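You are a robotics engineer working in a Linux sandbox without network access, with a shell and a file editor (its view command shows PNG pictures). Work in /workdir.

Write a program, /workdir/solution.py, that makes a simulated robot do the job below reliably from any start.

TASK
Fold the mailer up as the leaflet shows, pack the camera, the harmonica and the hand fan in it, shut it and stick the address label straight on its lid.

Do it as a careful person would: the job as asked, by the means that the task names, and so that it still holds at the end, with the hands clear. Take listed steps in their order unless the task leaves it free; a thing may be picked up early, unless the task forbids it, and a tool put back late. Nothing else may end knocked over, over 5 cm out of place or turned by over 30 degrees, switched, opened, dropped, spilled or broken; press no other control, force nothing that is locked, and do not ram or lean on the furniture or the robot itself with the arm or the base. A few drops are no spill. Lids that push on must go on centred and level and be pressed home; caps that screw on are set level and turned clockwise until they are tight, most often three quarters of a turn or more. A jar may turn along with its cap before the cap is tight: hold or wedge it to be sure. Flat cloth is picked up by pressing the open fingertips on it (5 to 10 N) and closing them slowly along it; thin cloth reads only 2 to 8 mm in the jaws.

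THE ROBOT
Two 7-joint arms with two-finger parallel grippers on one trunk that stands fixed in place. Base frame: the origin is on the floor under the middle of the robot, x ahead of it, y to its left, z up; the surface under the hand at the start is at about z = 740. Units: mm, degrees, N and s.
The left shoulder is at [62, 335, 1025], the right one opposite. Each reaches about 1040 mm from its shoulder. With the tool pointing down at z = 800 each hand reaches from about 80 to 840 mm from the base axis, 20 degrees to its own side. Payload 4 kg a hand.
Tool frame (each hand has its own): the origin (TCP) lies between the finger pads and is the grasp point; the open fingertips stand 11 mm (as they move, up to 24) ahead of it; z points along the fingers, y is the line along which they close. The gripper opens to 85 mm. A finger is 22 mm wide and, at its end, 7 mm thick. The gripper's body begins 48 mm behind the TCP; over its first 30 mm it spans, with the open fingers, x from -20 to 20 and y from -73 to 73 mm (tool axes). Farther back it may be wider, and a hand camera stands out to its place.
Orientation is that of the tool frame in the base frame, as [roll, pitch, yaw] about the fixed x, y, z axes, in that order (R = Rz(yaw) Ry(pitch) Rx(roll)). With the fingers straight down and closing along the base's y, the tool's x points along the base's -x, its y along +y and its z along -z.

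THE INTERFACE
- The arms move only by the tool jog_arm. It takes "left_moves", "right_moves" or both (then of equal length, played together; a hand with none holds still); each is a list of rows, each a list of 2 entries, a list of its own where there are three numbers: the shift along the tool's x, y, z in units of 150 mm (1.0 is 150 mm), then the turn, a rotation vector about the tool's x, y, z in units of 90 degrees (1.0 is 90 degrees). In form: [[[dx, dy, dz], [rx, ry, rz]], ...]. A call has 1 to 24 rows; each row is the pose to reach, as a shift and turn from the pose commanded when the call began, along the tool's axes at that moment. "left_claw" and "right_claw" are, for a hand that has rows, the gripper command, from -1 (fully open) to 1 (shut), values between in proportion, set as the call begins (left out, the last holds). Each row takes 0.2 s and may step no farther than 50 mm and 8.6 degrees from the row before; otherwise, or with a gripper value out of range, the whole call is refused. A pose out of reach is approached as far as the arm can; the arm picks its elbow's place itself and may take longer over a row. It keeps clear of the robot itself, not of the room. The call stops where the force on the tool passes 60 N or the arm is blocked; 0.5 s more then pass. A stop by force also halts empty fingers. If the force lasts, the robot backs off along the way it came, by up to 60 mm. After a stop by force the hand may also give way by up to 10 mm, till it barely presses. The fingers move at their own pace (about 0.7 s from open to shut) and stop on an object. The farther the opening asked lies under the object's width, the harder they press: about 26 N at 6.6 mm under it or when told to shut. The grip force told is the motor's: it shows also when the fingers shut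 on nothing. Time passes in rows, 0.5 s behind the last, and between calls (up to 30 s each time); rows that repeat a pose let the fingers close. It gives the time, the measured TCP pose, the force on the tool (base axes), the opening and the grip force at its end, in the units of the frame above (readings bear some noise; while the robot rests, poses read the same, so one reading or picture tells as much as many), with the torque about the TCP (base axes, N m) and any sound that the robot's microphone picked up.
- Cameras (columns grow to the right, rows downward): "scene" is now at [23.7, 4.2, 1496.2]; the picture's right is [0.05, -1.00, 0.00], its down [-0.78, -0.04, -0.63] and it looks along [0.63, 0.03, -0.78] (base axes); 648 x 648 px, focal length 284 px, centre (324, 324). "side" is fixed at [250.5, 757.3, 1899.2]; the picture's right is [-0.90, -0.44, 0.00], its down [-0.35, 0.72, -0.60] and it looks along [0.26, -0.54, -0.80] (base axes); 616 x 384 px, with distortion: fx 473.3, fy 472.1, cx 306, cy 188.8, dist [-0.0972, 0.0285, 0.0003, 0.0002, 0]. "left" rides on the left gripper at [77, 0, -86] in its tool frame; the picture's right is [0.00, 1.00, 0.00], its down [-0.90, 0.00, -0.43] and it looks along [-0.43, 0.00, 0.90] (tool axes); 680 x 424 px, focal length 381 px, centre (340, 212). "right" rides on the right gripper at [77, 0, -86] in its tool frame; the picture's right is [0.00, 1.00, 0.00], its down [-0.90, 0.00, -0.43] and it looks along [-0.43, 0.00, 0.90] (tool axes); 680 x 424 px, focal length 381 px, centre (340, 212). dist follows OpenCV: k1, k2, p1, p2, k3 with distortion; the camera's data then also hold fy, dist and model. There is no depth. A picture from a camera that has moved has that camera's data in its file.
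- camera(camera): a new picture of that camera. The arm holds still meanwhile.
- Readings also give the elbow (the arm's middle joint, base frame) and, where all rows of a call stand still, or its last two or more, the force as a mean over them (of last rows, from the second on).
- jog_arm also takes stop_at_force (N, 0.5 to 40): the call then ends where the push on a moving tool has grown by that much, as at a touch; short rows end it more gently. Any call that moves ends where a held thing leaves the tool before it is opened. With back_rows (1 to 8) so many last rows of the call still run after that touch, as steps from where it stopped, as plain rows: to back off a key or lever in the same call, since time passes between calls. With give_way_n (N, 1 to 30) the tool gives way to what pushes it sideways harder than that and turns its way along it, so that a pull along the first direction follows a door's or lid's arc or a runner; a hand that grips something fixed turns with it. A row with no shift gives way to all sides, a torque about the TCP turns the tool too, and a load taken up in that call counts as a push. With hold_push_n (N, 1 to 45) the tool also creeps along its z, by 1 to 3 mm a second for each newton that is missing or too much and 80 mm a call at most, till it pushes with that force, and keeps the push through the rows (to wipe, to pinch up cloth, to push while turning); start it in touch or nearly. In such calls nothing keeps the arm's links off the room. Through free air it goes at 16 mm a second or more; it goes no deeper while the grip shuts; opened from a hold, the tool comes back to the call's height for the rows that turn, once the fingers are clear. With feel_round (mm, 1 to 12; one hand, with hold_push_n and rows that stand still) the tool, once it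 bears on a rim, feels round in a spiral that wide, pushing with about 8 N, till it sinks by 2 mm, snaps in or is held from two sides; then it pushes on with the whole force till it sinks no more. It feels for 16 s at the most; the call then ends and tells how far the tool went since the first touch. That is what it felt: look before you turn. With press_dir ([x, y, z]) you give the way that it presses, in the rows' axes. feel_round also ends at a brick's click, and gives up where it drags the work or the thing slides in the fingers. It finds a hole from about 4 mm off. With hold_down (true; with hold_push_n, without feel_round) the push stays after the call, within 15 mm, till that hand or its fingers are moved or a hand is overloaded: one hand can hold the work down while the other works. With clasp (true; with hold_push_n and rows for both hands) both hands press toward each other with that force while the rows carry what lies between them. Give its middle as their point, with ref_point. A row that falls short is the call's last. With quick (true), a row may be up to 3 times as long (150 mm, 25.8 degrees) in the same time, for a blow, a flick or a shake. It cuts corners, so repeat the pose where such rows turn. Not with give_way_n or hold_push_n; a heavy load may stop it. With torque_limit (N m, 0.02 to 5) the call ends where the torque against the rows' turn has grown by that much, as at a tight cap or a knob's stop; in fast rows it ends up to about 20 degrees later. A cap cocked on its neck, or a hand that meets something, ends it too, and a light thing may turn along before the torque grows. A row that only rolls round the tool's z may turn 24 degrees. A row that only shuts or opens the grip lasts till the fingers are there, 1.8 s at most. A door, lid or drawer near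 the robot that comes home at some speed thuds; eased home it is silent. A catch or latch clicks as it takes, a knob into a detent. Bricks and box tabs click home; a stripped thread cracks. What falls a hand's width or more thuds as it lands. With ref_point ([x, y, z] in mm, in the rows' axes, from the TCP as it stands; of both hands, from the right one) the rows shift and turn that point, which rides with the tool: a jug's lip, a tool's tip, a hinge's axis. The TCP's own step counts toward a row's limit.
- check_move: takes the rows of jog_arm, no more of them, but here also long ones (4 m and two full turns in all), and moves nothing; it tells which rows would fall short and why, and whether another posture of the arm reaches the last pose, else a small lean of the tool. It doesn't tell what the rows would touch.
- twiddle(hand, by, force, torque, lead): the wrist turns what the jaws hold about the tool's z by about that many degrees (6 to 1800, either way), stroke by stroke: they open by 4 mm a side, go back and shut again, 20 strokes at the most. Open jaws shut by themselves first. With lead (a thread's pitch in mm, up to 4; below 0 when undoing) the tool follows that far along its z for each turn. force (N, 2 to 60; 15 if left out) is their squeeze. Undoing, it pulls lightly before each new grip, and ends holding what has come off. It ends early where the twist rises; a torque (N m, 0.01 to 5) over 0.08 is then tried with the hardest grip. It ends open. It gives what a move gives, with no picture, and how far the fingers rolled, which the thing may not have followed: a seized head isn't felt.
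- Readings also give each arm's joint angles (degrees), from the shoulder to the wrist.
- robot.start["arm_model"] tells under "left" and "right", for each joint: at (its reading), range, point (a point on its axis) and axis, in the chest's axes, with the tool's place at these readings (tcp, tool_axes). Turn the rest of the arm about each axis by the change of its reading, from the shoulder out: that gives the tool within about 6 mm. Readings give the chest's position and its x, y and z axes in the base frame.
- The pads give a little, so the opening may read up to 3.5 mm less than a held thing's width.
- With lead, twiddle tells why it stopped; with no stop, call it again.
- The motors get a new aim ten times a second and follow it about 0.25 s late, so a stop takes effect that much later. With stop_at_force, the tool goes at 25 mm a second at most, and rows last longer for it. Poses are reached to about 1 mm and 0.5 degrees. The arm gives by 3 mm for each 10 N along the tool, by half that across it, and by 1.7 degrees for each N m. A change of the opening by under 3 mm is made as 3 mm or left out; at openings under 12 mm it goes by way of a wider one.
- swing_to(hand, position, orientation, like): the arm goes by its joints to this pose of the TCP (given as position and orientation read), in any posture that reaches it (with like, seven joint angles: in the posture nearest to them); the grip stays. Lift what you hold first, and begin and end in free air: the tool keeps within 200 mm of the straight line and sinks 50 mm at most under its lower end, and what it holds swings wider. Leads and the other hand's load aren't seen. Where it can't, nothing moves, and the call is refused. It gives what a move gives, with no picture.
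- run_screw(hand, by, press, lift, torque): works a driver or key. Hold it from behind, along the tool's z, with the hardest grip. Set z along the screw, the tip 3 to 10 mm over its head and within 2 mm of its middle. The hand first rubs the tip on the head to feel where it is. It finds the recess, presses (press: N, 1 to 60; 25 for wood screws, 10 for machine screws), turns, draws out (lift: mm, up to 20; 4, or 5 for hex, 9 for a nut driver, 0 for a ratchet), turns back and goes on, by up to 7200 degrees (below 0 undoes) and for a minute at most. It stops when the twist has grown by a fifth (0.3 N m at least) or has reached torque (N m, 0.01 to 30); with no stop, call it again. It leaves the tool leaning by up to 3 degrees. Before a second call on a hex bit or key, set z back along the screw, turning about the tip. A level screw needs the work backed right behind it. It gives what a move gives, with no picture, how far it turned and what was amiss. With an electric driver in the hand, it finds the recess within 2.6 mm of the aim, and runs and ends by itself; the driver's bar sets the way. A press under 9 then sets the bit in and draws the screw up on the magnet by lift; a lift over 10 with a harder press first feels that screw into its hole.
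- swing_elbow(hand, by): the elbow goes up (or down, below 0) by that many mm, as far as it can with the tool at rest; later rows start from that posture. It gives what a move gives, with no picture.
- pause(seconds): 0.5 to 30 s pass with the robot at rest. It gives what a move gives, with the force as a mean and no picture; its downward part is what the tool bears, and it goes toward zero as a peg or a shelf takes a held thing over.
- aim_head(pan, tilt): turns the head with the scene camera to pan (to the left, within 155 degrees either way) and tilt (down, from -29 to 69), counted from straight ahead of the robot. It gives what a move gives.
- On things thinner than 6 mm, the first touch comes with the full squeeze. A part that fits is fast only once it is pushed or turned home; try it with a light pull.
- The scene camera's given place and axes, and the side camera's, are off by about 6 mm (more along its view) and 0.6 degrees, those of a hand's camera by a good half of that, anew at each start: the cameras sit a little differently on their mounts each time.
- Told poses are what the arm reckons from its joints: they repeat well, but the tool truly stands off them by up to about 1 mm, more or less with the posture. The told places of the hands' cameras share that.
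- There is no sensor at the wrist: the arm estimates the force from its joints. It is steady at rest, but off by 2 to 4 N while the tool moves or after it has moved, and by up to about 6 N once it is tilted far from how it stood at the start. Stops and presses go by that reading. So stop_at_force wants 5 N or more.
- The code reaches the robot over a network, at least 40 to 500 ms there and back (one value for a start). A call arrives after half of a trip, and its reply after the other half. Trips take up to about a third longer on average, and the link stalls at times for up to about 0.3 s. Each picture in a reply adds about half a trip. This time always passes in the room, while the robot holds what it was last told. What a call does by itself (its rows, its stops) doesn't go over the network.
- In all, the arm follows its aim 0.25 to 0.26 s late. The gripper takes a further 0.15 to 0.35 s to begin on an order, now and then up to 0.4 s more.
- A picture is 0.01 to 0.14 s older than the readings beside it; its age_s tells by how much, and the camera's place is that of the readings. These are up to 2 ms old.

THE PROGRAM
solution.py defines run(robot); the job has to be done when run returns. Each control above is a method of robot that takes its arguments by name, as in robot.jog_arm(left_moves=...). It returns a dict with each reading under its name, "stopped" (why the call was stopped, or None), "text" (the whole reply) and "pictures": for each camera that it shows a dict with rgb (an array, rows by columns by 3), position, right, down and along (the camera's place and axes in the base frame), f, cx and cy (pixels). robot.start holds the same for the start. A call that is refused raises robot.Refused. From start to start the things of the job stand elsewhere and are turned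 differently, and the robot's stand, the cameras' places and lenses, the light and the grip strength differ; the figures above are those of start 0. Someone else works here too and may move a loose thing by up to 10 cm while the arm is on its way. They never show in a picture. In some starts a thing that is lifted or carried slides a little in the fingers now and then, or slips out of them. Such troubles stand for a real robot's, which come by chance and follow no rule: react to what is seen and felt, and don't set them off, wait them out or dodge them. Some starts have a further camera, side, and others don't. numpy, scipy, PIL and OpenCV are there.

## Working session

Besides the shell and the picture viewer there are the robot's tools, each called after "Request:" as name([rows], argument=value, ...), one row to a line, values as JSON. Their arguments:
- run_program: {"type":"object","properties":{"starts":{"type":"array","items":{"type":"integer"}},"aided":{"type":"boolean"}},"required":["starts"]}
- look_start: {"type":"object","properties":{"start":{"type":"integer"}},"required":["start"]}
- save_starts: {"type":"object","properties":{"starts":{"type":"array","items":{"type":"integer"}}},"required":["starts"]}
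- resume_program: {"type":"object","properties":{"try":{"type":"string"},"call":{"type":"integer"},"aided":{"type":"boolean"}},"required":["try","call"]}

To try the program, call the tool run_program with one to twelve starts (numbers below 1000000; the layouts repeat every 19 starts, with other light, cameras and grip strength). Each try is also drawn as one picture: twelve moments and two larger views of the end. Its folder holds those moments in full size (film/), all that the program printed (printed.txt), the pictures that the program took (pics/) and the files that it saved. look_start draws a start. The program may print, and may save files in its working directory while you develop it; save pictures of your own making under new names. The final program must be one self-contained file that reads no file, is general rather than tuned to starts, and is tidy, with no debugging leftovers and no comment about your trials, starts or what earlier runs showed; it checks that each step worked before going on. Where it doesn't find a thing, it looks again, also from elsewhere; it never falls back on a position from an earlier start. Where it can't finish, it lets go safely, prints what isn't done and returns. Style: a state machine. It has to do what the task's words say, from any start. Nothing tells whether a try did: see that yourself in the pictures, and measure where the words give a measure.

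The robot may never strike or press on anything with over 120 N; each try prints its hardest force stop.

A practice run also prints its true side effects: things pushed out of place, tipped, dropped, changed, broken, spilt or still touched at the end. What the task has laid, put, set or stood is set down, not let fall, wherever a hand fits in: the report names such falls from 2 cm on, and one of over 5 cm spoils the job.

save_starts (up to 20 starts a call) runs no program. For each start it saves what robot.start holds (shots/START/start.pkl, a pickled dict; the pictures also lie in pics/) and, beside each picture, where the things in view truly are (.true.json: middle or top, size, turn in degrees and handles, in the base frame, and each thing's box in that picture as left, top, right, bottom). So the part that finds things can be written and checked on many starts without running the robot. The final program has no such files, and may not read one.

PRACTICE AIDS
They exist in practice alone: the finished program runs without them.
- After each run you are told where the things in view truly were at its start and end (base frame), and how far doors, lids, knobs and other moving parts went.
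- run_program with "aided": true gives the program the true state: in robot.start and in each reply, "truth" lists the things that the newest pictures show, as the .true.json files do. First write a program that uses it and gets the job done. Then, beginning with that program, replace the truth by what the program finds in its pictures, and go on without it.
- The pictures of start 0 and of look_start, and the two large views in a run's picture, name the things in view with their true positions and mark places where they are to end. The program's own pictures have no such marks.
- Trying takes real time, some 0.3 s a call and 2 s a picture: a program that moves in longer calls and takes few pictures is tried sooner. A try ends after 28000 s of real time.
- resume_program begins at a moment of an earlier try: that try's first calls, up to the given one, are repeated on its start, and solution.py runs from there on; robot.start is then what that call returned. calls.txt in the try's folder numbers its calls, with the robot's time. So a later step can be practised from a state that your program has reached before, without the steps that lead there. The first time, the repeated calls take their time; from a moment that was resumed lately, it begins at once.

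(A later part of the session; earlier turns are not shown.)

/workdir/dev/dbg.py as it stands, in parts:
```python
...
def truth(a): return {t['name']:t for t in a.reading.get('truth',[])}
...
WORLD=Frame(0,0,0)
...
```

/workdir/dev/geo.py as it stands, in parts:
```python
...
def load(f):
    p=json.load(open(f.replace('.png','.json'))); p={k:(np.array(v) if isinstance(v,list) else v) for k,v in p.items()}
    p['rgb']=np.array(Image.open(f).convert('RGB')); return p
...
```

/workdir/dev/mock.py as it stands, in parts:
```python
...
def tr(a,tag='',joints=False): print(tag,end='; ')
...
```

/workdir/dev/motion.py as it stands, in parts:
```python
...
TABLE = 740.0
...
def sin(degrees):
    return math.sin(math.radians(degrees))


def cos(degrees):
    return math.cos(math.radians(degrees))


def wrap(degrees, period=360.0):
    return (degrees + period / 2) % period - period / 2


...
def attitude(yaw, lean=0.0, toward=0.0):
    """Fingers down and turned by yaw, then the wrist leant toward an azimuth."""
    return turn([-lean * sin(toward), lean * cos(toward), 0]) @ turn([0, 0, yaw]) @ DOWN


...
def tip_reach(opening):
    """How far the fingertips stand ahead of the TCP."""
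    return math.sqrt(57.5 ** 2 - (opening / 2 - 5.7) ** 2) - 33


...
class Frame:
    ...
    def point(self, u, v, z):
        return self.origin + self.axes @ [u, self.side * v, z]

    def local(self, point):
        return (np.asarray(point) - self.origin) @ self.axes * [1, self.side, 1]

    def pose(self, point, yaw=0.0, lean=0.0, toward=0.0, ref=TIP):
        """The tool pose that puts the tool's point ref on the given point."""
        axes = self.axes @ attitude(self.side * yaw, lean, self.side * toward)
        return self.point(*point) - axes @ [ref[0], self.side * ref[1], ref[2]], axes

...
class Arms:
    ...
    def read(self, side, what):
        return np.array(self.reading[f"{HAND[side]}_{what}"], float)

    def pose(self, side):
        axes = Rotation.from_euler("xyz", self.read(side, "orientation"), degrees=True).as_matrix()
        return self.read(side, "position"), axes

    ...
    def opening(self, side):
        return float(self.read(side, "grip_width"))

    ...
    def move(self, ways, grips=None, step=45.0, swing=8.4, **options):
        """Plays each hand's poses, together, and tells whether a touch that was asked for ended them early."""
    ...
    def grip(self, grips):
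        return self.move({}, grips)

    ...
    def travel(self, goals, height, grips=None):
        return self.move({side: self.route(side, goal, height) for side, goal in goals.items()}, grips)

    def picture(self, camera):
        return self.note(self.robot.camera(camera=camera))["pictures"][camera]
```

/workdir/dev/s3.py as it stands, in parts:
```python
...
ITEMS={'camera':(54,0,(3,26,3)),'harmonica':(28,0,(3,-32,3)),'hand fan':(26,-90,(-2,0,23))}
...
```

```bash
cd /workdir; cat dev/dbg.py dev/s1.py dev/s2.py
```

```text
# ---- development helpers
SH={'mailer ':'','left ':'L','right ':'R','front ':'f','back ':'b','inner wall':'in','outer wall':'out','wall top':'top','lid wing':'wing','tuck flap':'tuck'}
def truth(a): return {t['name']:t for t in a.reading.get('truth',[])}
def tr(a,tag='',joints=False):
    o=[]
    for n,t in truth(a).items():
        if n=='mailer': o.append(f"M{[int(c) for c in t['centre']]}y{t['yaw']+90:.0f}t{t['tilt']}".replace(' ',''))
        elif 'now' in t:
            for k,v in SH.items(): n=n.replace(k,v)
            if abs(t['now'])>1.6: o.append(f"{n}={t['now']:.0f}")
    L=a.reading
    f=lambda s:str([int(round(x)) for x in a.force(s)]).replace(' ','')
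    ex=[]
    for s in HAND:
        e=np.linalg.norm(a.pose(s)[0]-a.aim[s][0]); r=np.degrees(Rotation.from_matrix(a.pose(s)[1].T@a.aim[s][1]).magnitude())
        if e>3+0.5*np.linalg.norm(a.force(s)) or r>3: ex.append(f'{HAND[s]} OFF {e:.0f}mm {r:.0f}deg')
        q=a.read(s,'joint angles'); m=np.minimum(q-[-175,-126,-175,2,-175,-117,-175],[175,126,175,145,175,117,175]-q)
        if joints or m.min()<6: ex.append(HAND[s][0]+str([int(x) for x in q]).replace(' ',''))
    if L['stopped']: ex.append('STOP '+L['stopped'][:100])
    print(tag,f"t{L['t']:.0f}",' '.join(sorted(o)),'FL'+f(1),'FR'+f(-1),*ex,*[l for l in L['text'].split('\n') if 'sound' in l or 'heard' in l or 'click' in l])
CENT={'mailer':(0,0),'mailer back wall':(98.6,0),'mailer front wall':(-98.1,0),'mailer lid':(195.4,0),'mailer tuck flap':(288.6,0)}
for sd,sg in (('left',1),('right',-1)):
    for n,(u,v) in {'back ear':(97.2,128.9),'front ear':(-97.2,128.9),'inner wall':(0,213.2),'lid wing':(196,118.4),'outer wall':(0,137.9),'wall top':(0,175.9)}.items(): CENT[f'mailer {sd} {n}']=(u,sg*v)
def true_box(a):
    T=truth(a)
    flat=[t for n,t in T.items() if n in CENT and t['centre'][2]<742.5]
    if len(flat)<3: m=T['mailer']; return Frame(m['centre'][0],m['centre'][1],m['yaw']+90)
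    A=np.array([CENT[t['name']] for t in flat],float); c=np.array([t['centre'][:2] for t in flat],float)
    za=(A-A.mean(0))@[1,1j]; zc=(c-c.mean(0))@[1,1j]; w=(zc*za.conj()).sum(); w/=abs(w)
    o=c.mean(0)@[1,1j]-w*(A.mean(0)@[1,1j])
    return Frame(o.real,o.imag,np.degrees(np.angle(w)))
def ang(a,name,default=None):
    t=truth(a).get('mailer '+name); return t['now'] if t else default
WORLD=Frame(0,0,0)
def home(a):
    for s in (-1,1):
        if a.read(s,'joint angles')[6]<0:
            p,_=WORLD.mirrored(s).pose((480,230,270))
            a.note(a.robot.swing_to(hand=HAND[s],position=p.tolist(),orientation=[180,0,180],like=HOME_JOINTS)); a.aim[s]=a.pose(s)
def back_angle(a,C):
    for k in range(4):
        T=truth(a)
        if 'mailer back wall' in T: return T['mailer back wall']['now']
        if 'mailer lid' in T:
            u,v,z=C.local(T['mailer lid']['centre']); return np.degrees(np.arctan2(z-1.5,u-64))
        a.picture('scene')
    return 72
import json
LOG=open('log.jsonl','w') if 'MOCK' not in globals() else None
_note=Arms.note
def _logged(self,reply):
    r=_note(self,reply)
    if LOG:
        LOG.write(json.dumps({k:v for k,v in reply.items() if k not in('pictures','text','arm_model')},default=lambda o:o.tolist())+'\n'); LOG.flush()
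    return r
Arms.note=_logged
def ease(a,s,want=(0,0,0)):
    lat=a.force(s)-want; lat[2]=0
    a.move({s:[a.shifted(s,0.5*lat)]},step=4)
def pinch_front(F,v,theta,depth=27,side=0):
    p,R=F.pose((-64,v,69-depth),90,side,90)
    T=turn(F.axes@[0,theta-90,0]); o=F.point(-64,v,1.5)
    return o+T@(p-o),T@R
def front_wall(a,F):
    V=35
    def arc(phi,r,lean,W=38,up=0,dz=0):
        return F.pose((-64-r*cos(phi)-1.5*sin(phi),V,1.5+r*sin(phi)-1.5*cos(phi)+dz),90,lean,180,(0,W/2,tip_reach(W)-up))
    away=-90+max(0,-F.yaw)
    hold=lambda z:F.pose((35,V-15,z),away-90,42,away)
    a.travel({-1:hold(30),1:arc(0,73,6.5,dz=30)},120,{1:38,-1:0}); a.picture('scene')
    a.move({-1:[hold(8),hold(-12)],1:[arc(0,73,6.5,dz=6),arc(0,73,6.5,dz=-4)]},step=6)
    ease(a,-1,F.axes@[5,0,0])
    a.move({1:[arc(0,55.5,6.5,dz=-4),arc(0,55.5,6.5),arc(6,55.5,6.5)]},step=3)
    a.move({1:[arc(*k) for k in ((14,55.5,7),(22,56,9),(30,57,11),(38,58,12),(46,59,12))]},step=5)
    if ang(a,'front wall',30)<15: raise Trouble('slip')
    a.move({1:[arc(34,70,12),arc(26,80,12)]},step=15)
    a.grip({1:60})
    a.move({1:[arc(15,76,12,60,15),arc(15,61,12,60,15)]},step=6)
    a.move({1:[arc(p,r,l,60,15) for p,r,l in ((25,61,12),(35,62,10),(45,63,7),(55,65,3))]+[pinch_front(F,V,90)]},step=6)
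    a.grip({1:0}); tr(a,'pinched'); print(a.opening(1))
    a.move({-1:[hold(10)]}); a.move({-1:[a.backed(-1,150)]})
def park(a,sides=HAND,grips=None,h=150): a.travel({s:WORLD.mirrored(s).pose((440,400,260),25) for s in sides},h,grips)
def rolled(F,pose,v,deg):
    R=turn(F.axes@[-deg*F.side,0,0]); o=F.point(0,v,0); return o+R@(pose[0]-o),R@pose[1]
def place(a,C):
    park(a,[-1])
    up=np.array([0,0,3.]); g=pinch_front(C,35,90)
    a.move({1:[a.shifted(1,up),(g[0]+up,g[1]),g]},step=12,swing=3)
    a.move({1:[pinch_front(C,35,t) for t in (97,104,111,118,125,132,124,116,108,100,92,84,76,68)]})
def behind_lid(C,th,v=99):
    k=lambda *y:np.interp(th,[17,40,60,90,112,140],y)
    return C.mirrored(-1).touch(outside('back',64+k(130,130,126,120,120,120),v,back=th),90,k(74,76,72,60,52,40),k(90,82,72,65,60,60))
def press(a,s,at):
    a.travel({s:at(40)},100,{s:0}); a.move({s:[at(15),at(-8)]},step=6); ease(a,s)
def unpress(a,s):
    a.move({s:[a.shifted(s,[0,0,25])]},step=12); a.move({s:[a.backed(s,50)]})
def locate(a):
    for k in range(3):
        a.picture('scene')
        if 'mailer' in truth(a): return true_box(a)
def back_wall(a,C):
    g=a.aim[1]; back=lambda th,v=99:behind_lid(C,th,v)
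    rolls=[rolled(C,g,247,r) for r in (5,10,14)]
    a.move({1:rolls},step=15)
    a.travel({-1:back(17,v=180)},120,{-1:0})
    a.move({-1:[back(17)]},step=20); tr(a,'under')
    a.move({1:rolls[-2::-1]+[g]},step=12); tr(a,'lowered')
    a.grip({1:40}); a.move({1:[a.backed(1,55)]})
    press(a,1,lambda z:C.pose((-10,20,z),0,22,140)); C=locate(a); tr(a,'held')
    a.move({-1:[back(t) for t in range(24,105,8)]}); tr(a,'104')
    a.move({-1:[back(t) for t in range(98,25,-8)]}); tr(a,'relaxed')
    unpress(a,1); press(a,1,lambda z:C.pose((-5,182,z),0,35,90)); C=locate(a); tr(a,'held2')
    a.move({-1:[back(t) for t in range(32,105,8)]}); tr(a,'104')
    a.move({-1:[back(t) for t in range(110,141,6)]}); a.note(a.robot.pause(seconds=2)); tr(a,'146')
    a.move({-1:[back(t) for t in range(134,49,-6)]+[back(48,v=200)]}); tr(a,'done')
    unpress(a,1)
def overbend(a,C):
    press(a,1,lambda z:C.pose((28,0,z),0,40,95)); C=locate(a); F=C.mirrored(-1)
    push=lambda t,r=57:F.touch(outside('front',-64-r,35,front=t),270,np.interp(t,[70,150],[20,15]),180)
    a.travel({-1:F.pose((-90,190,130),180,10,120)},130); a.travel({-1:push(50,62)},130)
    a.move({-1:[push(t) for t in range(62,143,8)]})
    a.move({-1:[push(t) for t in range(145,175,3)]}); a.note(a.robot.pause(seconds=2)); tr(a,'held')
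    a.move({-1:[push(t) for t in range(166,75,-6)]+[push(76,110)]}); tr(a,'rel')
    unpress(a,1); a.travel({-1:F.pose((-40,260,150),120,30,90)},150)
def hold_front(a,box,s,theta=90,lean=15):
    H=box.mirrored(s); v=55-(lean-15)*.3
    a.travel({s:pinch_front(H,v,theta,-10,lean)},110,{s:40}); a.move({s:[pinch_front(H,v,theta,27,lean)]},step=15); a.grip({s:0})
    a.move({s:[pinch_front(H,v,90,27,lean)]},step=12,swing=5)
def let_go(a,s,W=45):
    a.grip({s:W}); a.move({s:[a.backed(s,70)]})
def ears(a,F,thb):
    s=F.side
    back=lambda e,gap=0:F.touch(outside('back_ear',100,144,back=thb-np.interp(e,[0,40],[0,6]),back_ear=e),0,55,np.interp(e,[60,150],[88,112]),gap)
    front=lambda e:F.touch(outside('front_ear',-102,144,front=90,front_ear=e),0,15,90)
    p=back(0,18); pre=(p[0]-45*p[1][:,2],p[1])
    a.travel({s:pre},150,{s:0}); a.move({s:[p]},step=20)
    a.move({s:[back(e) for e in range(0,151,10)]}); a.picture('scene'); tr(a,'back ear 150'); assert ang(a,'left back ear' if s>0 else 'right back ear',120)>100
    a.move({s:[back(e) for e in range(138,50,-12)]+[back(54,25)]})
    a.travel({s:front(-60)},100)
    a.move({s:[front(e) for e in range(-50,171,11)]}); a.note(a.robot.pause(seconds=2))
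    a.move({s:[front(e) for e in range(160,60,-10)]}); a.move({s:[a.shifted(s,[0,0,70])]}); a.picture(HAND[s])
def behind_side(F,t,yaw=90,U=-20):
    return F.touch(outside('inner',U*t/90,225,outer=t),yaw,np.interp(t,[35,55,90],[56,58,30]),np.interp(t,[40,90],[90,105]))
def raise_side(a,F,pivot):
    s=F.side; g=a.aim[-s]; H=F.mirrored(-s)
    roll=np.degrees(np.arcsin(118/(pivot+247))); end=(pivot+247)*cos(roll)-pivot
    rolls=[rolled(H,g,pivot,roll*k) for k in (.25,.5,.75,1)]
    a.travel({s:F.pose((0,end+50,140),90,55,90)},150,{s:0}); a.move({-s:rolls},step=15,swing=4)
    a.move({s:[F.pose((0,end+22,76),90,55,90),F.pose((0,end-22,60),90,55,90)]},step=20); a.picture('scene'); tr(a,'under')
    a.move({-s:rolls[-2::-1]+[g],s:[behind_side(F,35)]},step=8,swing=3)
    a.move({s:[behind_side(F,t) for t in range(40,91,5)]}); a.note(a.robot.pause(seconds=1)); tr(a,'90')
    a.move({s:[behind_side(F,t) for t in range(82,33,-8)]}); a.move({s:[a.backed(s,60)]}); tr(a,'raised')
def pinch_lid(H,depth=26,**angles):
    d=np.array([cos(55),sin(55),0]); tip=np.array([254,90,1.5])-depth*d
    p,b,c=folded('lid',[tip,tip+d,tip+[d[1],-d[0],0]],angles)
    return H.pinch(p,b-p,c-p)
def hold_lid(a,H,thb):
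    s=H.side
    a.travel({s:pinch_lid(H,-25,back=thb)},200,{s:60}); a.move({s:[pinch_lid(H,back=thb)]},step=15); a.grip({s:0})
    def held(th,sink=0):
        p,R=pinch_lid(H,back=th,lid=min(0,82-th)); return p-[0,0,sink],R
    a.move({s:[held(th) for th in np.linspace(thb,95,7)]}); a.picture('scene'); tr(a,f'lid up {a.opening(s)}')
    for sink in range(4,13,2):
        a.move({s:[held(95,sink)]})
        if a.force(s)[2]>18: break
    a.move({s:[held(101,sink)]},step=3)
    tr(a,f'pressed {sink}')
def roll_in(a,F):
    s=F.side; U=-20
    p=behind_side(F,33); a.travel({s:(p[0]-50*p[1][:,2],p[1])},150,{s:0}); a.move({s:[p]},step=25)
    a.move({s:[behind_side(F,t) for t in range(40,91,5)]+[behind_side(F,90,y) for y in range(82,-1,-8)]}); a.picture('scene'); tr(a,'90')
    def over(b,W=56):
        spot,n=outside('inner',U,179.2+np.interp(b,[0,90],[49,46]),outer=91,top=b/2,inner=b/2)
        return F.pose(spot,0,np.interp(b,[20,60],[17,8]),np.interp(b,[20,60],[115,180]),(0,-W/2-7.3,tip_reach(W)))
    a.grip({s:56})
    a.move({s:[over(b) for b in range(30,91,10)]},step=8)
    for b,out in ((14,112),(28,107),(40,105.5),(52,105.5)):
        r=np.interp(b,[0,90],[42,33]); v=96.3-r*cos(b)-1.5*sin(b); z=70.6-r*sin(b)+1.5*cos(b); W=out-v
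        a.move({s:[F.pose((U,v,z+1.5),0,8,180,(0,-W/2,tip_reach(W)))]},{s:W},step=4)
        if a.force(s)[2]>20: tr(a,b); raise Trouble('jam')
    def at(W,al):
        return F.pose((U,105,70),0,math.hypot(8,al),180+math.degrees(math.atan2(al,8)),(0,W/2,tip_reach(W)-29))
    a.move({s:[at(39,15)]},{s:39},step=3,swing=3); a.move({s:[at(29,15)]},{s:29},step=2)
    a.move({s:[at(19,15)]},{s:0},step=2); tr(a,f'shut {a.opening(s)}')
    a.move({s:[at(10,0)]},step=2,swing=3)
    a.move({s:[at(18,19)]},step=2,swing=3); tr(a,f'al19 {a.opening(s)}')
    a.grip({s:40}); a.move({s:[a.backed(s,70)]}); a.picture(HAND[s]); tr(a,'up')
```

```bash
cd /workdir; cat dev/s3.py; echo ------; cat dev/r.py; echo ------; cat dev/r_full.py; echo -----; cat dev/mock.py; cat dev/b.sh dev/last.sh
```

```text
def seat(a,F):
    s=F.side; at=lambda z:F.pose((0,99,z),0,0,90)
    a.travel({s:at(90)},110,{s:0}); a.move({s:[at(76),at(64)]},step=4); a.picture('scene'); tr(a,'seated'); a.move({s:[at(120)]}); tr(a,'after')
ITEMS={'camera':(54,0,(3,26,3)),'harmonica':(28,0,(3,-32,3)),'hand fan':(26,-90,(-2,0,23))}
def pack(a,C,name,T):
    W,yaw,(u,v,z)=ITEMS[name]; x,y,_=T['centre']
    py=wrap(T['yaw']+60,180)-60; py-=180*(py>30)
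    ref=(0,0,tip_reach(W)); pick=lambda h:WORLD.pose((x,y,h),py,ref=ref); put=lambda h:C.pose((u,v,z+h),yaw,ref=ref)
    a.travel({-1:pick(50)},140,{-1:min(85,W+30)}); a.move({-1:[pick(4)]},step=20); a.grip({-1:0}); w=a.opening(-1)
    a.travel({-1:put(90)},125); a.move({-1:[put(15)]},step=25); a.move({-1:[put(4)]},step=5); tr(a,f'{name} {w}')
    a.grip({-1:w+10}); a.move({-1:[put(130)]}); a.picture('right'); t=truth(a).get(name); print(t and (C.local(t['centre']).round(),t['yaw'],t.get('tilt')))
def pinch_flap(H,lid,flap=0,depth=28,side=25,v=35):
    d=np.array([cos(side),sin(side),0]); tip=np.array([320-depth,v,1.5])
    p,b,c=folded('flap',[tip,tip+d,tip+[-d[1],d[0],0]],dict(back=90,lid=lid,flap=flap))
    return H.pinch(p,b-p,p-c)
def hold_flap(a,H,lid):
    s=H.side
    a.travel({s:pinch_flap(H,lid,depth=-15)},290,{s:70}); a.move({s:[pinch_flap(H,lid)]},step=15); a.grip({s:0})
    a.move({s:[pinch_flap(H,l) for l in np.linspace(lid,0,4)]})
    for k in range(4):
        a.move({s:[a.shifted(s,[0,0,-2])]})
        if a.force(s)[2]>8: break
    tr(a,f'flap held {a.opening(s)} {k}')
def wing(a,F):
    s=F.side
    at=lambda e,gap=0:F.touch(outside('wing',208,137,back=90,wing=e),0,60,np.interp(e,[40,165],[85,125]),gap)
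    p=at(0,16); a.travel({s:(p[0]-45*p[1][:,2],p[1])},150,{s:0}); a.move({s:[p]},step=20)
    a.move({s:[at(e) for e in range(0,171,10)]}); a.note(a.robot.pause(seconds=2)); a.picture('scene'); tr(a,'wing 170')
    a.move({s:[at(e) for e in range(160,60,-10)]}); a.move({s:[a.backed(s,80)]}); tr(a,'wing')
def shut(a,C,lid,flap):
    L,R=C,C.mirrored(-1)
    stop=lambda gap:L.touch(outside('back',112,0,back=90),90,60,62,gap)
    a.travel({1:stop(25)},120,{1:0})
    push=lambda l,f,gap=0:R.touch(outside('flap',287,0,back=90,lid=l,flap=f),0,np.interp(l+f,[60,170],[15,36]),np.interp(l+f,[60,170],[100,135]),gap)
    a.travel({-1:push(lid,flap,25)},280,{-1:0}); a.move({-1:[push(lid,flap)]},step=10); a.picture('scene'); tr(a,'on flap')
    way=[(np.interp(k,[0,.8,1],[lid,52,66]),np.interp(k,[0,.8,1],[flap,112,112])) for k in np.linspace(0,1,21)]
    a.move({-1:[push(*w) for w in way[:9]]}); tr(a,'1')
    a.move({1:[stop(6),stop(-1)]},step=6); tr(a,'stop')
    a.move({-1:[push(*w) for w in way[9:17]]}); a.picture('scene'); tr(a,'2')
    a.move({-1:[push(*w) for w in way[17:]]+[push(70,110),push(73,107)]}); tr(a,'3')
    a.move({-1:[push(73,107,15)]},step=4); tr(a,'released')
    top=lambda l,gap=0:R.touch(outside('lid',245,0,back=90,lid=l),0,10,110,gap)
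    a.move({-1:[a.shifted(-1,[0,0,70]),top(66,20)]}); a.move({-1:[top(l) for l in (66,74,82,90,93)]},step=6); tr(a,'shut')
    a.move({-1:[top(90,80)],1:[stop(30)]},step=15); tr(a,'free')
------
def run(robot):
    a=Arms(robot); C=Frame(469,45,3); H=C.mirrored(-1)
    a.move({-1:[a.shifted(-1,[0,-4,3])]},{-1:40}); a.move({-1:[a.backed(-1,70)]}); let_go(a,1); park(a,[1])
    seat(a,H); park(a,[-1]); seat(a,C); park(a,h=200); C=locate(a); H=C.mirrored(-1); T=truth(a) or {n:{'centre':c,'yaw':y} for n,c,y in (('camera',(452,-350,0),123),('harmonica',(566,-276,0),-61),('hand fan',(787,-295,0),117))}
    for n in ITEMS: pack(a,C,n,T[n])
    park(a,[-1]); C=locate(a); H=C.mirrored(-1); lid=ang(a,'lid',-15)+ang(a,'back wall',90)-90; tr(a,f'packed {lid}')
    hold_flap(a,C,lid); wing(a,H); park(a,[-1]); let_go(a,1,60); park(a,[1],h=290)
    hold_flap(a,H,-3); wing(a,C); park(a,[1])
    a.move({-1:[pinch_flap(H,-f/5,f) for f in [*range(0,101,10),*range(90,45,-10)]]}); let_go(a,-1,40); park(a,[-1],h=290); C=locate(a); tr(a,'prefolded')
    shut(a,C,ang(a,'lid',-10),ang(a,'tuck flap',50))
    park(a); locate(a); tr(a,'end')
------
def run(robot):
    a=Arms(robot); box=true_box(a); home(a)
    front_wall(a,box)
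    C=Frame(470,36,0)
    place(a,C); back_wall(a,C); C=locate(a); overbend(a,C)
    park(a,h=200); C=locate(a); tr(a,'parked')
    thb=back_angle(a,C); assert thb>55
    hold_front(a,C,-1); ears(a,C,thb); raise_side(a,C,247)
    park(a,[1]); let_go(a,-1); park(a,[-1]); C=locate(a); tr(a,'swap')
    hold_front(a,C,1); ears(a,C.mirrored(-1),thb); raise_side(a,C.mirrored(-1),104)
    hold_lid(a,C.mirrored(-1),thb-4); let_go(a,1)
    roll_in(a,C)
    hold_front(a,C,1,lean=38)
    H=C.mirrored(-1); a.move({-1:[pinch_lid(H,back=90,lid=l) for l in (-20,-27,-34,-41,-34,-26,-20)]}); let_go(a,-1,60); tr(a,'lid back')
    roll_in(a,H)
    let_go(a,1); park(a,h=200); locate(a); tr(a,'end')
-----
"""Dry run: echoes poses, reports reach / clearance problems."""
import sys,pickle,numpy as np,math
sys.path.insert(0,'/workdir/dev')
from kin import Arm
from scipy.spatial.transform import Rotation as Rot
from scipy.spatial import cKDTree
def reach(w): return math.sqrt(57.5**2-(w/2-5.7)**2)-33
def cloud(W):
    t=reach(W); P=[]
    for z,hw,hx in [(t,W/2+7.3,11),(t-9,W/2+7.3,11),(t-18,W/2+7.3,11),(t-34,W/2+20,13),(t-50,W/2+32-W/12,14),(-48,50+W*.27,20),(-64,62+W*.13,20),(-78,58+W*.17,20)]:
        P+=[(x,y,z) for x in (-hx,hx) for y in ([-hw,hw,-W/2,W/2] if z>-20 else np.linspace(-hw,hw,7))]
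    for z in range(-50,-320,-20):
        r=37 if z>-140 else 46
        P+=[(r*math.cos(a),r*math.sin(a),z) for a in np.arange(0,6.28,.52)]
    P+=[(x,y,z) for x in (55,78,100) for y in (-21,21) for z in (-115,-80)]
    P+=[(85,y,z) for y in (-45,0,45) for z in (-150,-175,-200)]
    return np.array(P)
class Mock:
    class Refused(Exception): pass
    def __init__(s,start=18,quiet=False):
        s.start=pickle.load(open(f'/workdir/shots/{start}/start.pkl','rb')); s.t=0; s.arm={h:Arm(h) for h in ('left','right')}
        s.p={h:np.array(s.start[h+'_position']) for h in s.arm}; s.R={h:Rot.from_euler('xyz',s.start[h+'_orientation'],degrees=True).as_matrix() for h in s.arm}
        s.q={h:np.radians(s.start[h+'_joint angles']) for h in s.arm}; s.W={h:85 for h in s.arm}; s.log=[]; s.quiet=quiet; s.obst=[]
    def reply(s):
        r={'t':s.t,'stopped':None,'text':'','pictures':{c:None for c in ('scene','left','right','side')},'truth':[]}
        for h in s.arm:
            r.update({h+'_position':s.p[h],h+'_orientation':Rot.from_matrix(s.R[h]).as_euler('xyz',degrees=True),h+'_contact_force':[0,0,0],h+'_moment':[0,0,0],h+'_grip_width':s.W[h],h+'_gripper_force':0,h+'_joint angles':np.degrees(s.q[h])})
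        return r
    def camera(s,camera): return s.reply()
    def pause(s,seconds): s.t+=seconds; return s.reply()
    def aim_head(s,**k): return s.reply()
    def swing_to(s,hand,position,orientation,like=None):
        s.p[hand]=np.array(position); s.R[hand]=Rot.from_euler('xyz',orientation,degrees=True).as_matrix()
        s.q[hand]=s.arm[hand].ik(s.p[hand],s.R[hand],np.radians(like))[0]; return s.reply()
    def jog_arm(s,**k):
        base={h:(s.p[h].copy(),s.R[h].copy()) for h in s.arm}; bad={}
        def flag(key,val,worse=max): bad[key]=round(worse(val,bad.get(key,val)))
        for h in s.arm:
            if h+'_claw' in k: s.W[h]=(1-k[h+'_claw'])*42.5
        n=len(k.get('left_moves') or k['right_moves']); assert n<=24
        for i in range(n):
            for h in s.arm:
                if h+'_moves' not in k: continue
                d,r=k[h+'_moves'][i]; p=base[h][0]+base[h][1]@np.array(d)*150; R=base[h][1]@Rot.from_rotvec(np.array(r)*90,degrees=True).as_matrix()
                assert np.linalg.norm(p-s.p[h])<50.01 and Rot.from_matrix(R.T@s.R[h]).magnitude()<np.radians(8.61)
                s.p[h],s.R[h]=p,R
                w=p-309.5*R[:,2]; sp=np.linalg.norm(w-[62,335 if h=='left' else -335,1025])
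                if sp<262: flag(h+' near',sp,min)
                if sp>712: flag(h+' far',sp)
                if w[0]<175 and abs(w[1])<400 and w[2]<1150: flag(h+' chest x',w[0],min)
                s.q[h],e=s.arm[h].ik(p,R,s.q[h],25)
                if e>3: flag(h+' ik '+str(np.where(np.minimum(s.q[h]-s.arm[h].lo,s.arm[h].hi-s.q[h])<.01)[0]+1),e)
                if abs(s.q[h][5])<np.radians(8): flag(h+' wrist straight',abs(np.degrees(s.q[h][5])),min)
            C={h:s.p[h]+cloud(s.W[h])@s.R[h].T for h in s.arm}
            d=cKDTree(C['left']).query(C['right'])[0].min()
            if d<22: flag('hands',d,min)
            for h in s.arm:
                if h+'_moves' not in k: continue
                z=C[h][24:,2].min()-740
                if z<8: flag(h+' body low',z,min)
                for name,f in s.obst:
                    c=f(C[h])
                    if c<8: flag(h+' '+name,c,min)
        s.t+=n*.2+.5
        if bad:
            s.log.append(bad)
            if not s.quiet: print('   !!',bad)
        return s.reply()
if __name__=='__main__':
    ns={'MOCK':1}; src=open('/workdir/solution.py').read()
    src+='''
def tr(a,tag='',joints=False): print(tag,end='; ')
_tb=[None]
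def true_box(a): return BOX
def locate(a): return BOX
'''
    exec(src,ns); ns['BOX']=ns['Frame'](*map(float,sys.argv[1].split(',')))
    m=Mock(); a=ns['Arms'](m); ns['home'](a); m.start=m.reply(); ns['run'](m); print('t',m.t)
cd /workdir && cat dev/motion.py dev/dbg.py dev/s1.py dev/s2.py dev/s3.py dev/r.py > solution.py
d=$(ls -d /workdir/runs/* | tail -1); echo $d; python3 - "$d" "${1:-0}" <<'P'
import sys
t=open(sys.argv[1]+'/printed.txt').read(); t=t[:max(0,len(t)-1900)]
print('\n'.join(l[:220] for l in t.split('\n')[int(sys.argv[2]):]))
P
```

```bash
cd /workdir; python3 - <<'P'
import json,glob
for s in range(19):
    T={}
    for f in glob.glob(f'shots/{s}/pics/*.true.json'):
        d=json.load(open(f))
        d=d if isinstance(d,list) else d.get('things',d)
        for t in d: T[t['name']]=t
    o=[]
    for n in ('mailer','camera','harmonica','hand fan','address label'):
        t=T.get(n)
        if t: o.append(f"{n[:4]} {[int(c) for c in t['centre'][:2]]} {t['yaw']+(90 if n=='mailer' else 0):.0f}")
        else: o.append(n[:4]+' ?')
    print(s,' | '.join(o))
print(sorted(n for n in T if not n.startswith('mailer ')))
print({n:T[n] for n in T if not n.startswith('mailer ')})
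P
```

```text
0 mail [420, -34] 7 | came [588, -354] -36 | harm [422, -371] 90 | hand [750, -205] -110 | addr [480, 370] -102
1 mail [404, -94] 18 | came [464, -458] 7 | harm [351, -401] -138 | hand [656, -388] -165 | addr [597, 216] -79
2 mail [373, -15] 1 | came [422, -415] -77 | harm [704, -291] 48 | hand [559, -345] -129 | addr [595, 304] -86
3 mail [524, -70] -23 | came [361, -322] 7 | harm [659, -388] 107 | hand [545, -408] -126 | addr [560, 243] -72
4 mail [546, -128] 48 | came [398, -498] -142 | harm [504, -377] -69 | hand [638, -416] 122 | addr [385, 234] -102
5 mail [393, 14] 11 | came [378, -306] -161 | harm [539, -393] -64 | hand [581, -215] -141 | addr [535, 439] -100
6 mail [564, -92] 6 | came [448, -330] -33 | harm [701, -403] -85 | hand [527, -522] -108 | addr [676, 193] -89
7 mail [448, 117] -60 | came [310, -281] 32 | harm [423, -309] -123 | hand [588, -410] 93 | addr [444, 424] -84
8 mail [397, -11] 25 | came [352, -453] -124 | harm [587, -250] -118 | hand [596, -421] 126 | addr [353, 381] -118
9 mail [411, 51] -30 | came [404, -245] 15 | harm [358, -389] -28 | hand [677, -355] 20 | addr [401, 359] -80
10 mail [477, 24] -21 | came [802, -273] -94 | harm [650, -218] -143 | hand [525, -373] 104 | addr [414, 405] -68
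11 mail [554, 13] 49 | came [572, -248] -179 | harm [621, -343] 55 | hand [741, -315] 103 | addr [663, 395] -109
12 mail [536, -117] 5 | came [709, -342] -167 | harm [476, -480] -35 | hand [592, -492] 104 | addr [521, 295] -58
13 mail [505, -29] 0 | came [814, -415] 115 | harm [621, -341] -19 | hand [853, -231] -142 | addr [713, 365] -94
14 mail [568, 44] 10 | came [524, -340] 52 | harm [686, -276] -158 | hand [658, -452] -44 | addr [453, 379] -106
15 mail [511, -111] 15 | came [534, -526] 28 | harm [771, -255] -160 | hand [818, -376] -127 | addr [555, 316] -71
16 mail [558, -21] 9 | came [472, -376] -57 | harm [590, -376] 67 | hand [703, -282] 92 | addr [529, 433] -70
17 mail [553, 98] -31 | came [383, -189] 70 | harm [440, -339] 68 | hand [601, -383] -161 | addr [618, 420] -71
18 mail [478, 45] -2 | came [452, -350] 123 | harm [566, -276] -61 | hand [787, -295] 117 | addr [469, 398] -85
['address label', 'camera', 'hand fan', 'harmonica', 'label feeder', 'mailer']
{'mailer': {'name': 'mailer', 'centre': [478.0, 45.0, 741.0], 'size': [206.0, 128.0, 3.0], 'yaw': -92.0, 'tilt': 0, 'foot_top_z': [740.0, 743.0], 'box': [38, 5, 281, 158]}, 'camera': {'name': 'camera', 'centre': [452.0, -350.0, 750.0], 'size': [92.0, 54.0, 20.0], 'yaw': 123.0, 'tilt': 0, 'foot_top_z': [740.0, 760.0]}, 'harmonica': {'name': 'harmonica', 'centre': [566.0, -276.0, 749.0], 'size': [102.0, 28.0, 19.0], 'yaw': -61.0, 'tilt': 0, 'foot_top_z': [740.0, 759.0]}, 'hand fan': {'name': 'hand fan', 'centre': [787.0, -295.0, 748.0], 'size': [160.0, 26.0, 17.0], 'yaw': 117.0, 'tilt': 0, 'foot_top_z': [740.0, 757.0]}, 'address label': {'name': 'address label', 'centre': [469.0, 398.0, 815.0], 'size': [100.0, 90.0, 0.0], 'yaw': -85.0, 'tilt': 0, 'foot_top_z': [814.0, 816.0], 'box': [519, 15, 676, 150]}, 'label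 feeder': {'name': 'label feeder', 'centre': [507.0, 401.0, 777.0], 'size': [120.0, 118.0, 75.0], 'yaw': -85.0, 'tilt': 0, 'foot_top_z': [740.0, 815.0], 'box': [474, 62, 673, 206]}}
```

View /workdir/v/a.png

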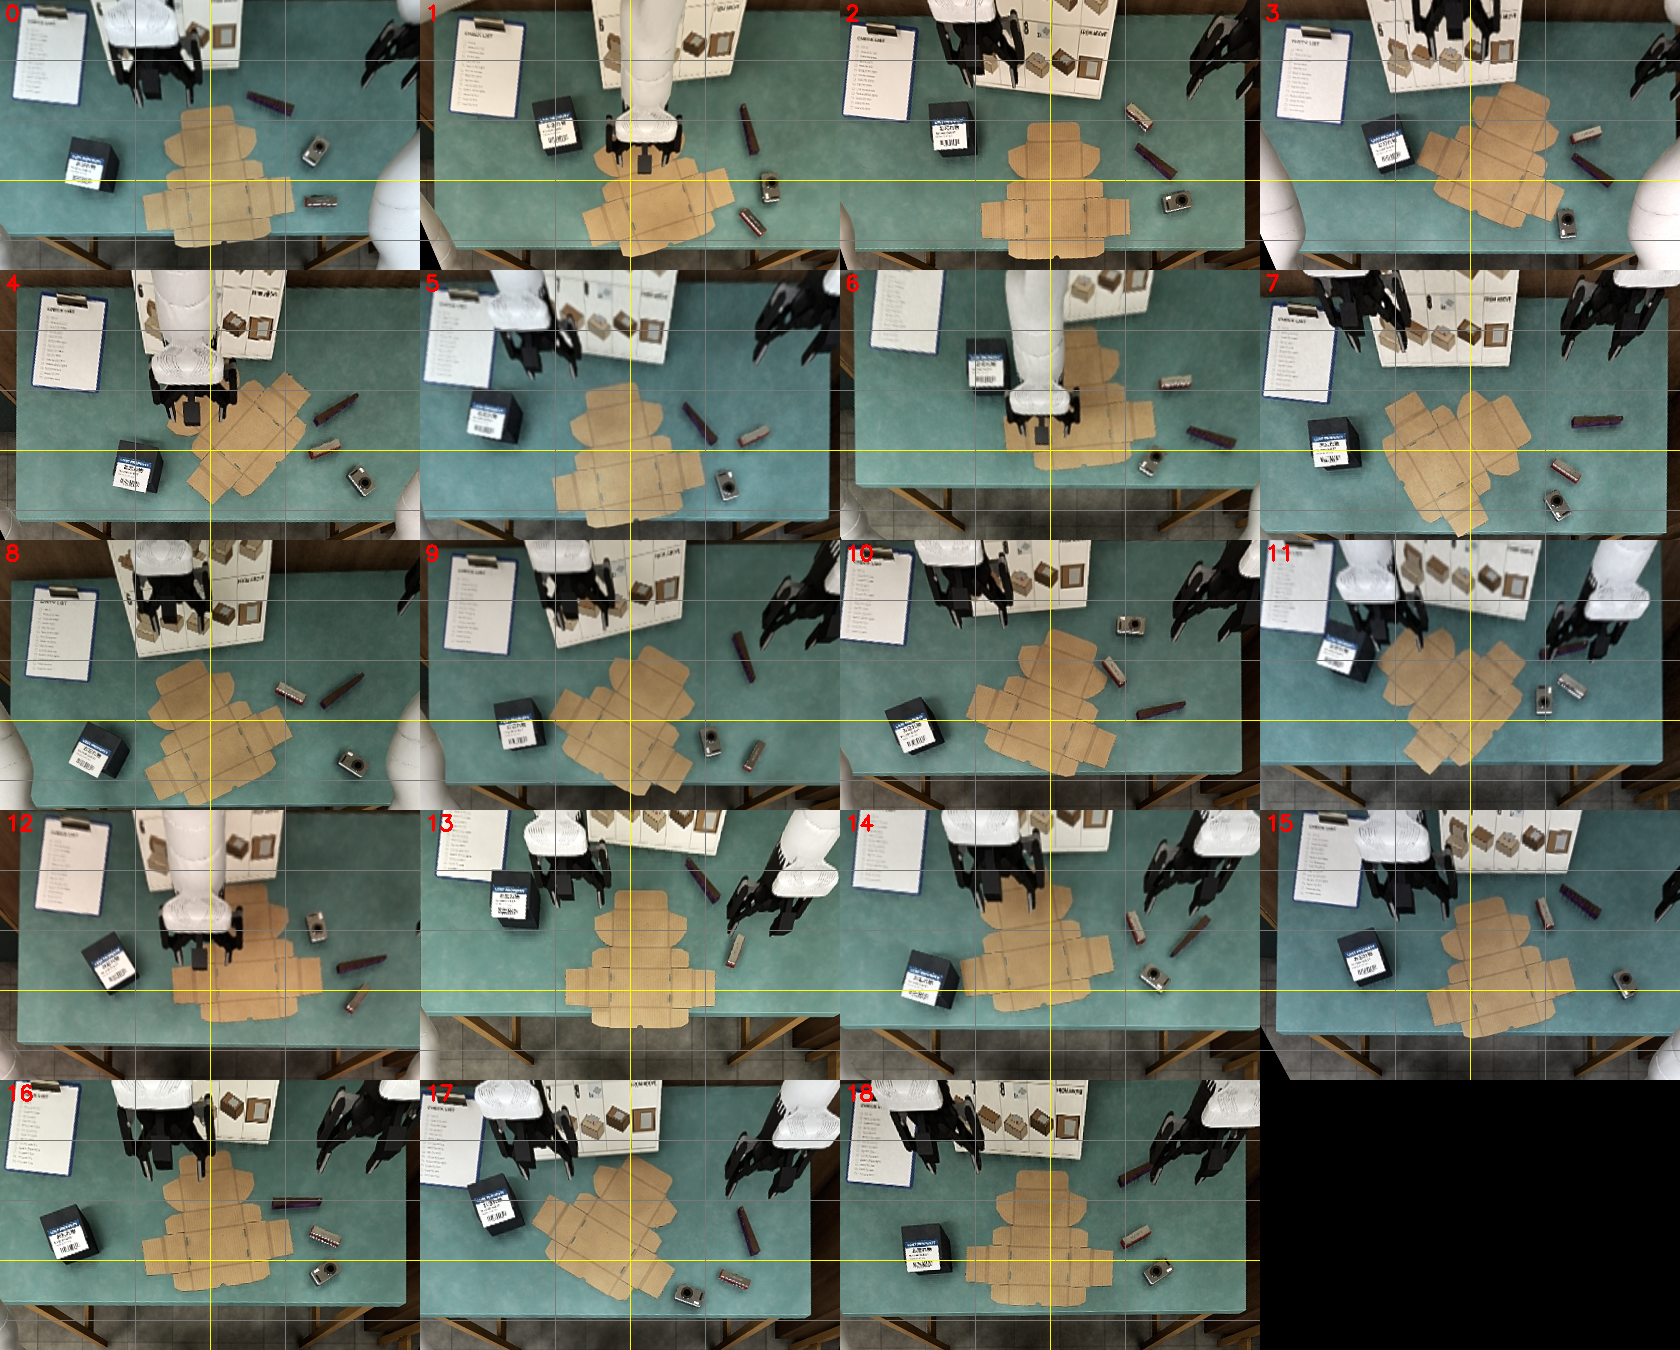

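```bash
cd /workdir; python3 - <<'P'
s=open('dev/s3.py').read()
old=s[s.index('def pack('):s.index('def pinch_flap')]
new='''def reaching(side,point):
    """The least lean, and its azimuth, with which a hand pointing down reaches a point."""
    way=np.array([62,335*side,1025])-point; toward=math.degrees(math.atan2(way[1],way[0]))
    for lean in range(0,45,2):
        if np.linalg.norm(way+334*attitude(0,lean,toward)[:,2])<700: break
    return lean,toward
def pack(a,C,name,T):
    W,yaw,(u,v,z)=ITEMS[name]; x,y,_=T['centre']
    py=wrap(T['yaw']+60,180)-60; py-=180*(py>30)
    lean,toward=reaching(-1,np.array([x,y,TABLE+50])); kept=lean*cos(toward-py)
    ref=(0,0,tip_reach(W)); low=3+11*abs(sin(kept))+(W/2+7)*abs(sin(lean)*sin(toward-py))
    pick=lambda h:WORLD.pose((x,y,h+low),py,lean,toward,ref=ref); put=lambda h:C.pose((u,v,z+h+low),yaw,kept,yaw,ref=ref)
    a.travel({-1:pick(50)},140,{-1:min(85,W+30)}); a.move({-1:[pick(0)]},step=20); a.grip({-1:0}); w=a.opening(-1)
    a.move({-1:[pick(50)]}); a.travel({-1:put(90)},125); a.move({-1:[put(12)]},step=25); a.move({-1:[put(0)]},step=5); tr(a,f'{name} {w} {lean}')
    a.grip({-1:w+10}); a.move({-1:[put(130)]}); a.picture('right'); t=truth(a).get(name); print(t and (C.local(t['centre']).round(),t['yaw'],t.get('tilt')))
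'''
open('dev/s3.py','w').write(s.replace(old,new))
P
sh dev/b.sh; python3 dev/mock.py 469,45,3
```

```text
seated; after; seated; after; camera 0.0 0; None
harmonica 0.0 0; None
hand fan 0.0 6; None
packed -15; flap held 0.0 3;    !! {'right wrist straight': 2}
wing 170;    !! {'right wrist straight': 3}
wing; flap held 0.0 3;    !! {'left wrist straight': 4}
wing 170;    !! {'left wrist straight': 4}
wing;    !! {'right wrist straight': 5}
   !! {'right wrist straight': 6}
   !! {'right wrist straight': 0}
   !! {'right wrist straight': 8}
prefolded; on flap; 1; stop; 2; 3; released; shut; free; end; t 150.8
```

Request:
resume_program(try="040_start18", call=169, aided=true)

```text
start 18: the program crashed; ended at 351 s after 10 calls; force stops 0; side effects: none; picture: runs/041_start18/film.png
truly, at the start (base frame, mm): mailer middle [478.0, 45.0, 741.0], turned -92.0 degrees; camera middle [452.0, -350.0, 750.0], turned 123.0 degrees; mailer inside top [482.0, 45.0, 743.0], turned -92.0 degrees; harmonica middle [566.0, -276.0, 749.0], turned -61.0 degrees; hand fan middle [787.0, -295.0, 748.0], turned 117.0 degrees; address label middle [469.0, 398.0, 815.0], turned -85.0 degrees; mailer left wall top middle [485.0, 220.0, 741.0], turned to 0.0 degrees (shut 90.0, open 0.0); mailer left outer wall middle [484.0, 183.0, 741.0], turned to 0.0 degrees (shut 90.0, open 0.0); mailer left inner wall middle [487.0, 258.0, 741.0], turned to 0.0 degrees (shut 90.0, open 0.0); mailer right inner wall middle [470.0, -168.0, 741.0], turned to 0.0 degrees (shut 90.0, open 0.0); mailer left back ear middle [580.0, 170.0, 741.0], turned to 0.0 degrees (shut 90.0, open 0.0); mailer right wall top middle [471.0, -131.0, 741.0], turned to 0.0 degrees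 (shut 90.0, open 0.0); mailer left front ear middle [386.0, 177.0, 741.0], turned to -0.0 degrees (shut 90.0, open 0.0); label feeder middle [507.0, 401.0, 777.0], turned -85.0 degrees; mailer right outer wall middle [473.0, -93.0, 741.0], turned to 0.0 degrees (shut 90.0, open 0.0); mailer back wall middle [577.0, 41.0, 741.0], turned to -0.0 degrees (shut 90.0, open 0.0)
truly, at the end (base frame, mm): mailer middle [468.0, 45.0, 741.0], turned -87.0 degrees; camera middle [452.0, -350.0, 750.0], turned 123.0 degrees; mailer inside top [472.0, 45.0, 743.0], turned -87.0 degrees; harmonica middle [566.0, -276.0, 749.0], turned -61.0 degrees; hand fan middle [787.0, -295.0, 748.0], turned 117.0 degrees; address label middle [469.0, 398.0, 815.0], turned -86.0 degrees; label feeder middle [506.0, 401.0, 777.0], turned -86.0 degrees; mailer left lid wing middle [542.0, 167.0, 872.0], turned to -1.4 degrees (shut 90.0, open 0.0); mailer left wall top middle [463.0, 145.0, 811.0], turned to 78.5 degrees (shut 90.0, open 0.0); mailer left outer wall middle [463.0, 148.0, 776.0], turned to 89.7 degrees (shut 90.0, open 0.0); mailer left inner wall middle [463.0, 141.0, 778.0], turned to 100.8 degrees (shut 90.0, open 0.0); mailer left front ear middle [428.0, 143.0, 775.0], turned to 89.6 degrees (shut 90.0, open 0.0); mailer left back ear middle [499.0, 147.0, 775.0], turned to 89.6 degrees (shut 90.0, open 0.0); mailer tuck flap middle [568.0, 50.0, 962.0], turned to -0.7 degrees (shut 90.0, open 0.0); mailer right lid wing middle [551.0, -69.0, 873.0], turned to 4.9 degrees (shut 90.0, open 0.0); mailer lid middle [547.0, 49.0, 871.0], turned to -11.9 degrees (shut 90.0, open 0.0)
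truly, parts that move: mailer left wall top turns from 90 (shut) to 0 (open) degrees: 0 at the start, 0 to 78.5 on the way, 78.5 at the end; mailer left outer wall turns from 90 (shut) to 0 (open) degrees: 0 at the start, 0 to 90.4 on the way, 89.7 at the end; mailer left inner wall turns from 90 (shut) to 0 (open) degrees: 0 at the start, 0 to 118.9 on the way, 100.8 at the end; mailer right inner wall turns from 90 (shut) to 0 (open) degrees: 0 at the start, 0 to 114.3 on the way, 91.6 at the end; mailer left back ear turns from 90 (shut) to 0 (open) degrees: 0 at the start, 0 to 90 on the way, 89.6 at the end; mailer right wall top turns from 90 (shut) to 0 (open) degrees: 0 at the start, 0 to 98.3 on the way, 87.8 at the end; mailer left front ear turns from 90 (shut) to 0 (open) degrees: -0 at the start, -0 to 94.2 on the way, 89.6 at the end; mailer right outer wall turns from 90 (shut) to 0 (open) degrees: 0 at the start, 0 to 90.4 on the way, 89.6 at the end
seated t347 M[468,45,741]y3t0 Rbear=90 Rfear=90 Rin=92 Rout=90 Rtop=88 Rwing=5 bwall=89 fwall=90 lid=-12 FL[-2,1,-2] FR[-4,-1,20]
after t348 M[468,45,741]y3t0 Rbear=90 Rfear=90 Rin=92 Rout=90 Rtop=88 Rwing=5 bwall=89 fwall=90 lid=-12 FL[-2,1,-2] FR[0,1,0]
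Traceback (most recent call last):
  File "solution.py", line 458, in run
    seat(a,H); park(a,[-1]); seat(a,C); park(a,h=200); C=locate(a); H=C.mirrored(-1); T=truth(a) or {n:{'centre':c,'yaw':y} for n,c,y in (('camera',(452,-350,0),123),('harmonica',(566,-276,0),-61),('hand fan',(787,-295,0),117))}
               ~~~~^^^^^^^^
  File "solution.py", line 297, in park
    def park(a,sides=HAND,grips=None,h=150): a.travel({s:WORLD.mirrored(s).pose((440,400,260),25) for s in sides},h,grips)
                                             ~~~~~~~~^^^^^^^^^^^^^^^^^^^^^^^^^^^^^^^^^^^^^^^^^^^^^^^^^^^^^^^^^^^^^^^^^^^^^
  File "solution.py", line 210, in travel
    return self.move({side: self.route(side, goal, height) for side, goal in goals.items()}, grips)
           ~~~~~~~~~^^^^^^^^^^^^^^^^^^^^^^^^^^^^^^^^^^^^^^^^^^^^^^^^^^^^^^^^^^^^^^^^^^^^^^^^^^^^^^^
  File "solution.py", line 180, in move
    raise Trouble("a hand could not reach its pose")
<run_path>.Trouble: a hand could not reach its pose
```

```bash
cd /workdir; cat runs/041_start18/calls.txt | tail -12 | cut -c1-200; python3 - <<'P'
import json
for l in open('runs/041_start18/log.jsonl'):
    r=json.loads(l)
    if 't' in r: print(r['t'],r['right_position'],r['right_orientation'],r['right_joint angles'],r['left_position'],r['left_joint angles'],r['stopped'])
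P
```

```text
168 332.7 s jog_arm
169 334.0 s jog_arm
170 335.3 s jog_arm
171 336.6 s jog_arm
172 338.1 s jog_arm
173 339.1 s jog_arm
174 342.4 s jog_arm
175 344.7 s jog_arm
176 346.8 s jog_arm
177 346.9 s camera
178 348.1 s jog_arm
179 351.0 s jog_arm
335.3 [454.5, -57.7, 804.2] [-154.6, 7.4, -175.4] [28.8, 54.2, -36.3, 86.9, 51.9, 74.8, 98.7] [401.6, 104.5, 800.8] [-29.7, 54.3, -52.6, 126.9, 21.4, 7.1, 60.7] None
336.6 [444.0, -28.6, 867.7] [-154.9, 7.6, -175.3] [31.3, 50.0, -38.4, 81.2, 47.7, 82.7, 102.0] [401.6, 104.4, 800.8] [-29.7, 54.3, -52.5, 126.9, 21.4, 7.1, 60.7] None
338.1 [443.6, -28.7, 867.5] [-154.9, 7.6, -175.3] [31.4, 50.1, -38.4, 81.2, 47.7, 82.7, 101.9] [401.6, 104.4, 800.8] [-29.7, 54.3, -52.5, 126.9, 21.4, 7.1, 60.7] None
339.1 [443.6, -28.5, 867.6] [-154.9, 7.6, -175.3] [31.4, 50.0, -38.4, 81.2, 47.7, 82.7, 101.9] [399.7, 147.4, 855.9] [-43.6, 50.2, -64.3, 126.1, 19.4, 19.9, 62.7] None
342.4 [443.5, -28.6, 867.5] [-154.9, 7.6, -175.3] [31.4, 50.1, -38.4, 81.2, 47.6, 82.7, 101.9] [440.2, 400.9, 1024.0] [-61.5, 41.5, -91.5, 94.9, 41.3, 87.4, 122.1] None
344.7 [474.0, -54.2, 850.5] [-177.8, 0.2, -177.2] [7.4, 47.9, -48.5, 89.9, 40.9, 62.5, 115.6] [440.6, 400.7, 1024.0] [-61.5, 41.5, -91.4, 94.9, 41.3, 87.3, 122.1] None
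346.8 [473.7, -53.6, 835.5] [-177.8, 0.5, -177.2] [7.9, 49.0, -47.5, 90.9, 42.1, 60.5, 114.5] [440.0, 400.9, 1024.2] [-61.5, 41.5, -91.4, 94.9, 41.3, 87.3, 122.1] None
348.1 [474.0, -53.0, 880.9] [-177.8, 0.3, -177.2] [7.0, 45.6, -49.9, 87.8, 38.7, 66.1, 117.3] [440.4, 400.9, 1024.0] [-61.5, 41.5, -91.4, 94.9, 41.3, 87.3, 122.1] None
351.0 [437.0, -393.8, 1035.0] [-178.0, 1.5, 154.6] [-51.4, 19.0, -58.1, 95.4, 19.2, 74.8, 144.2] [440.5, 400.7, 1024.0] [-61.5, 41.5, -91.4, 94.9, 41.3, 87.4, 122.1] None
```

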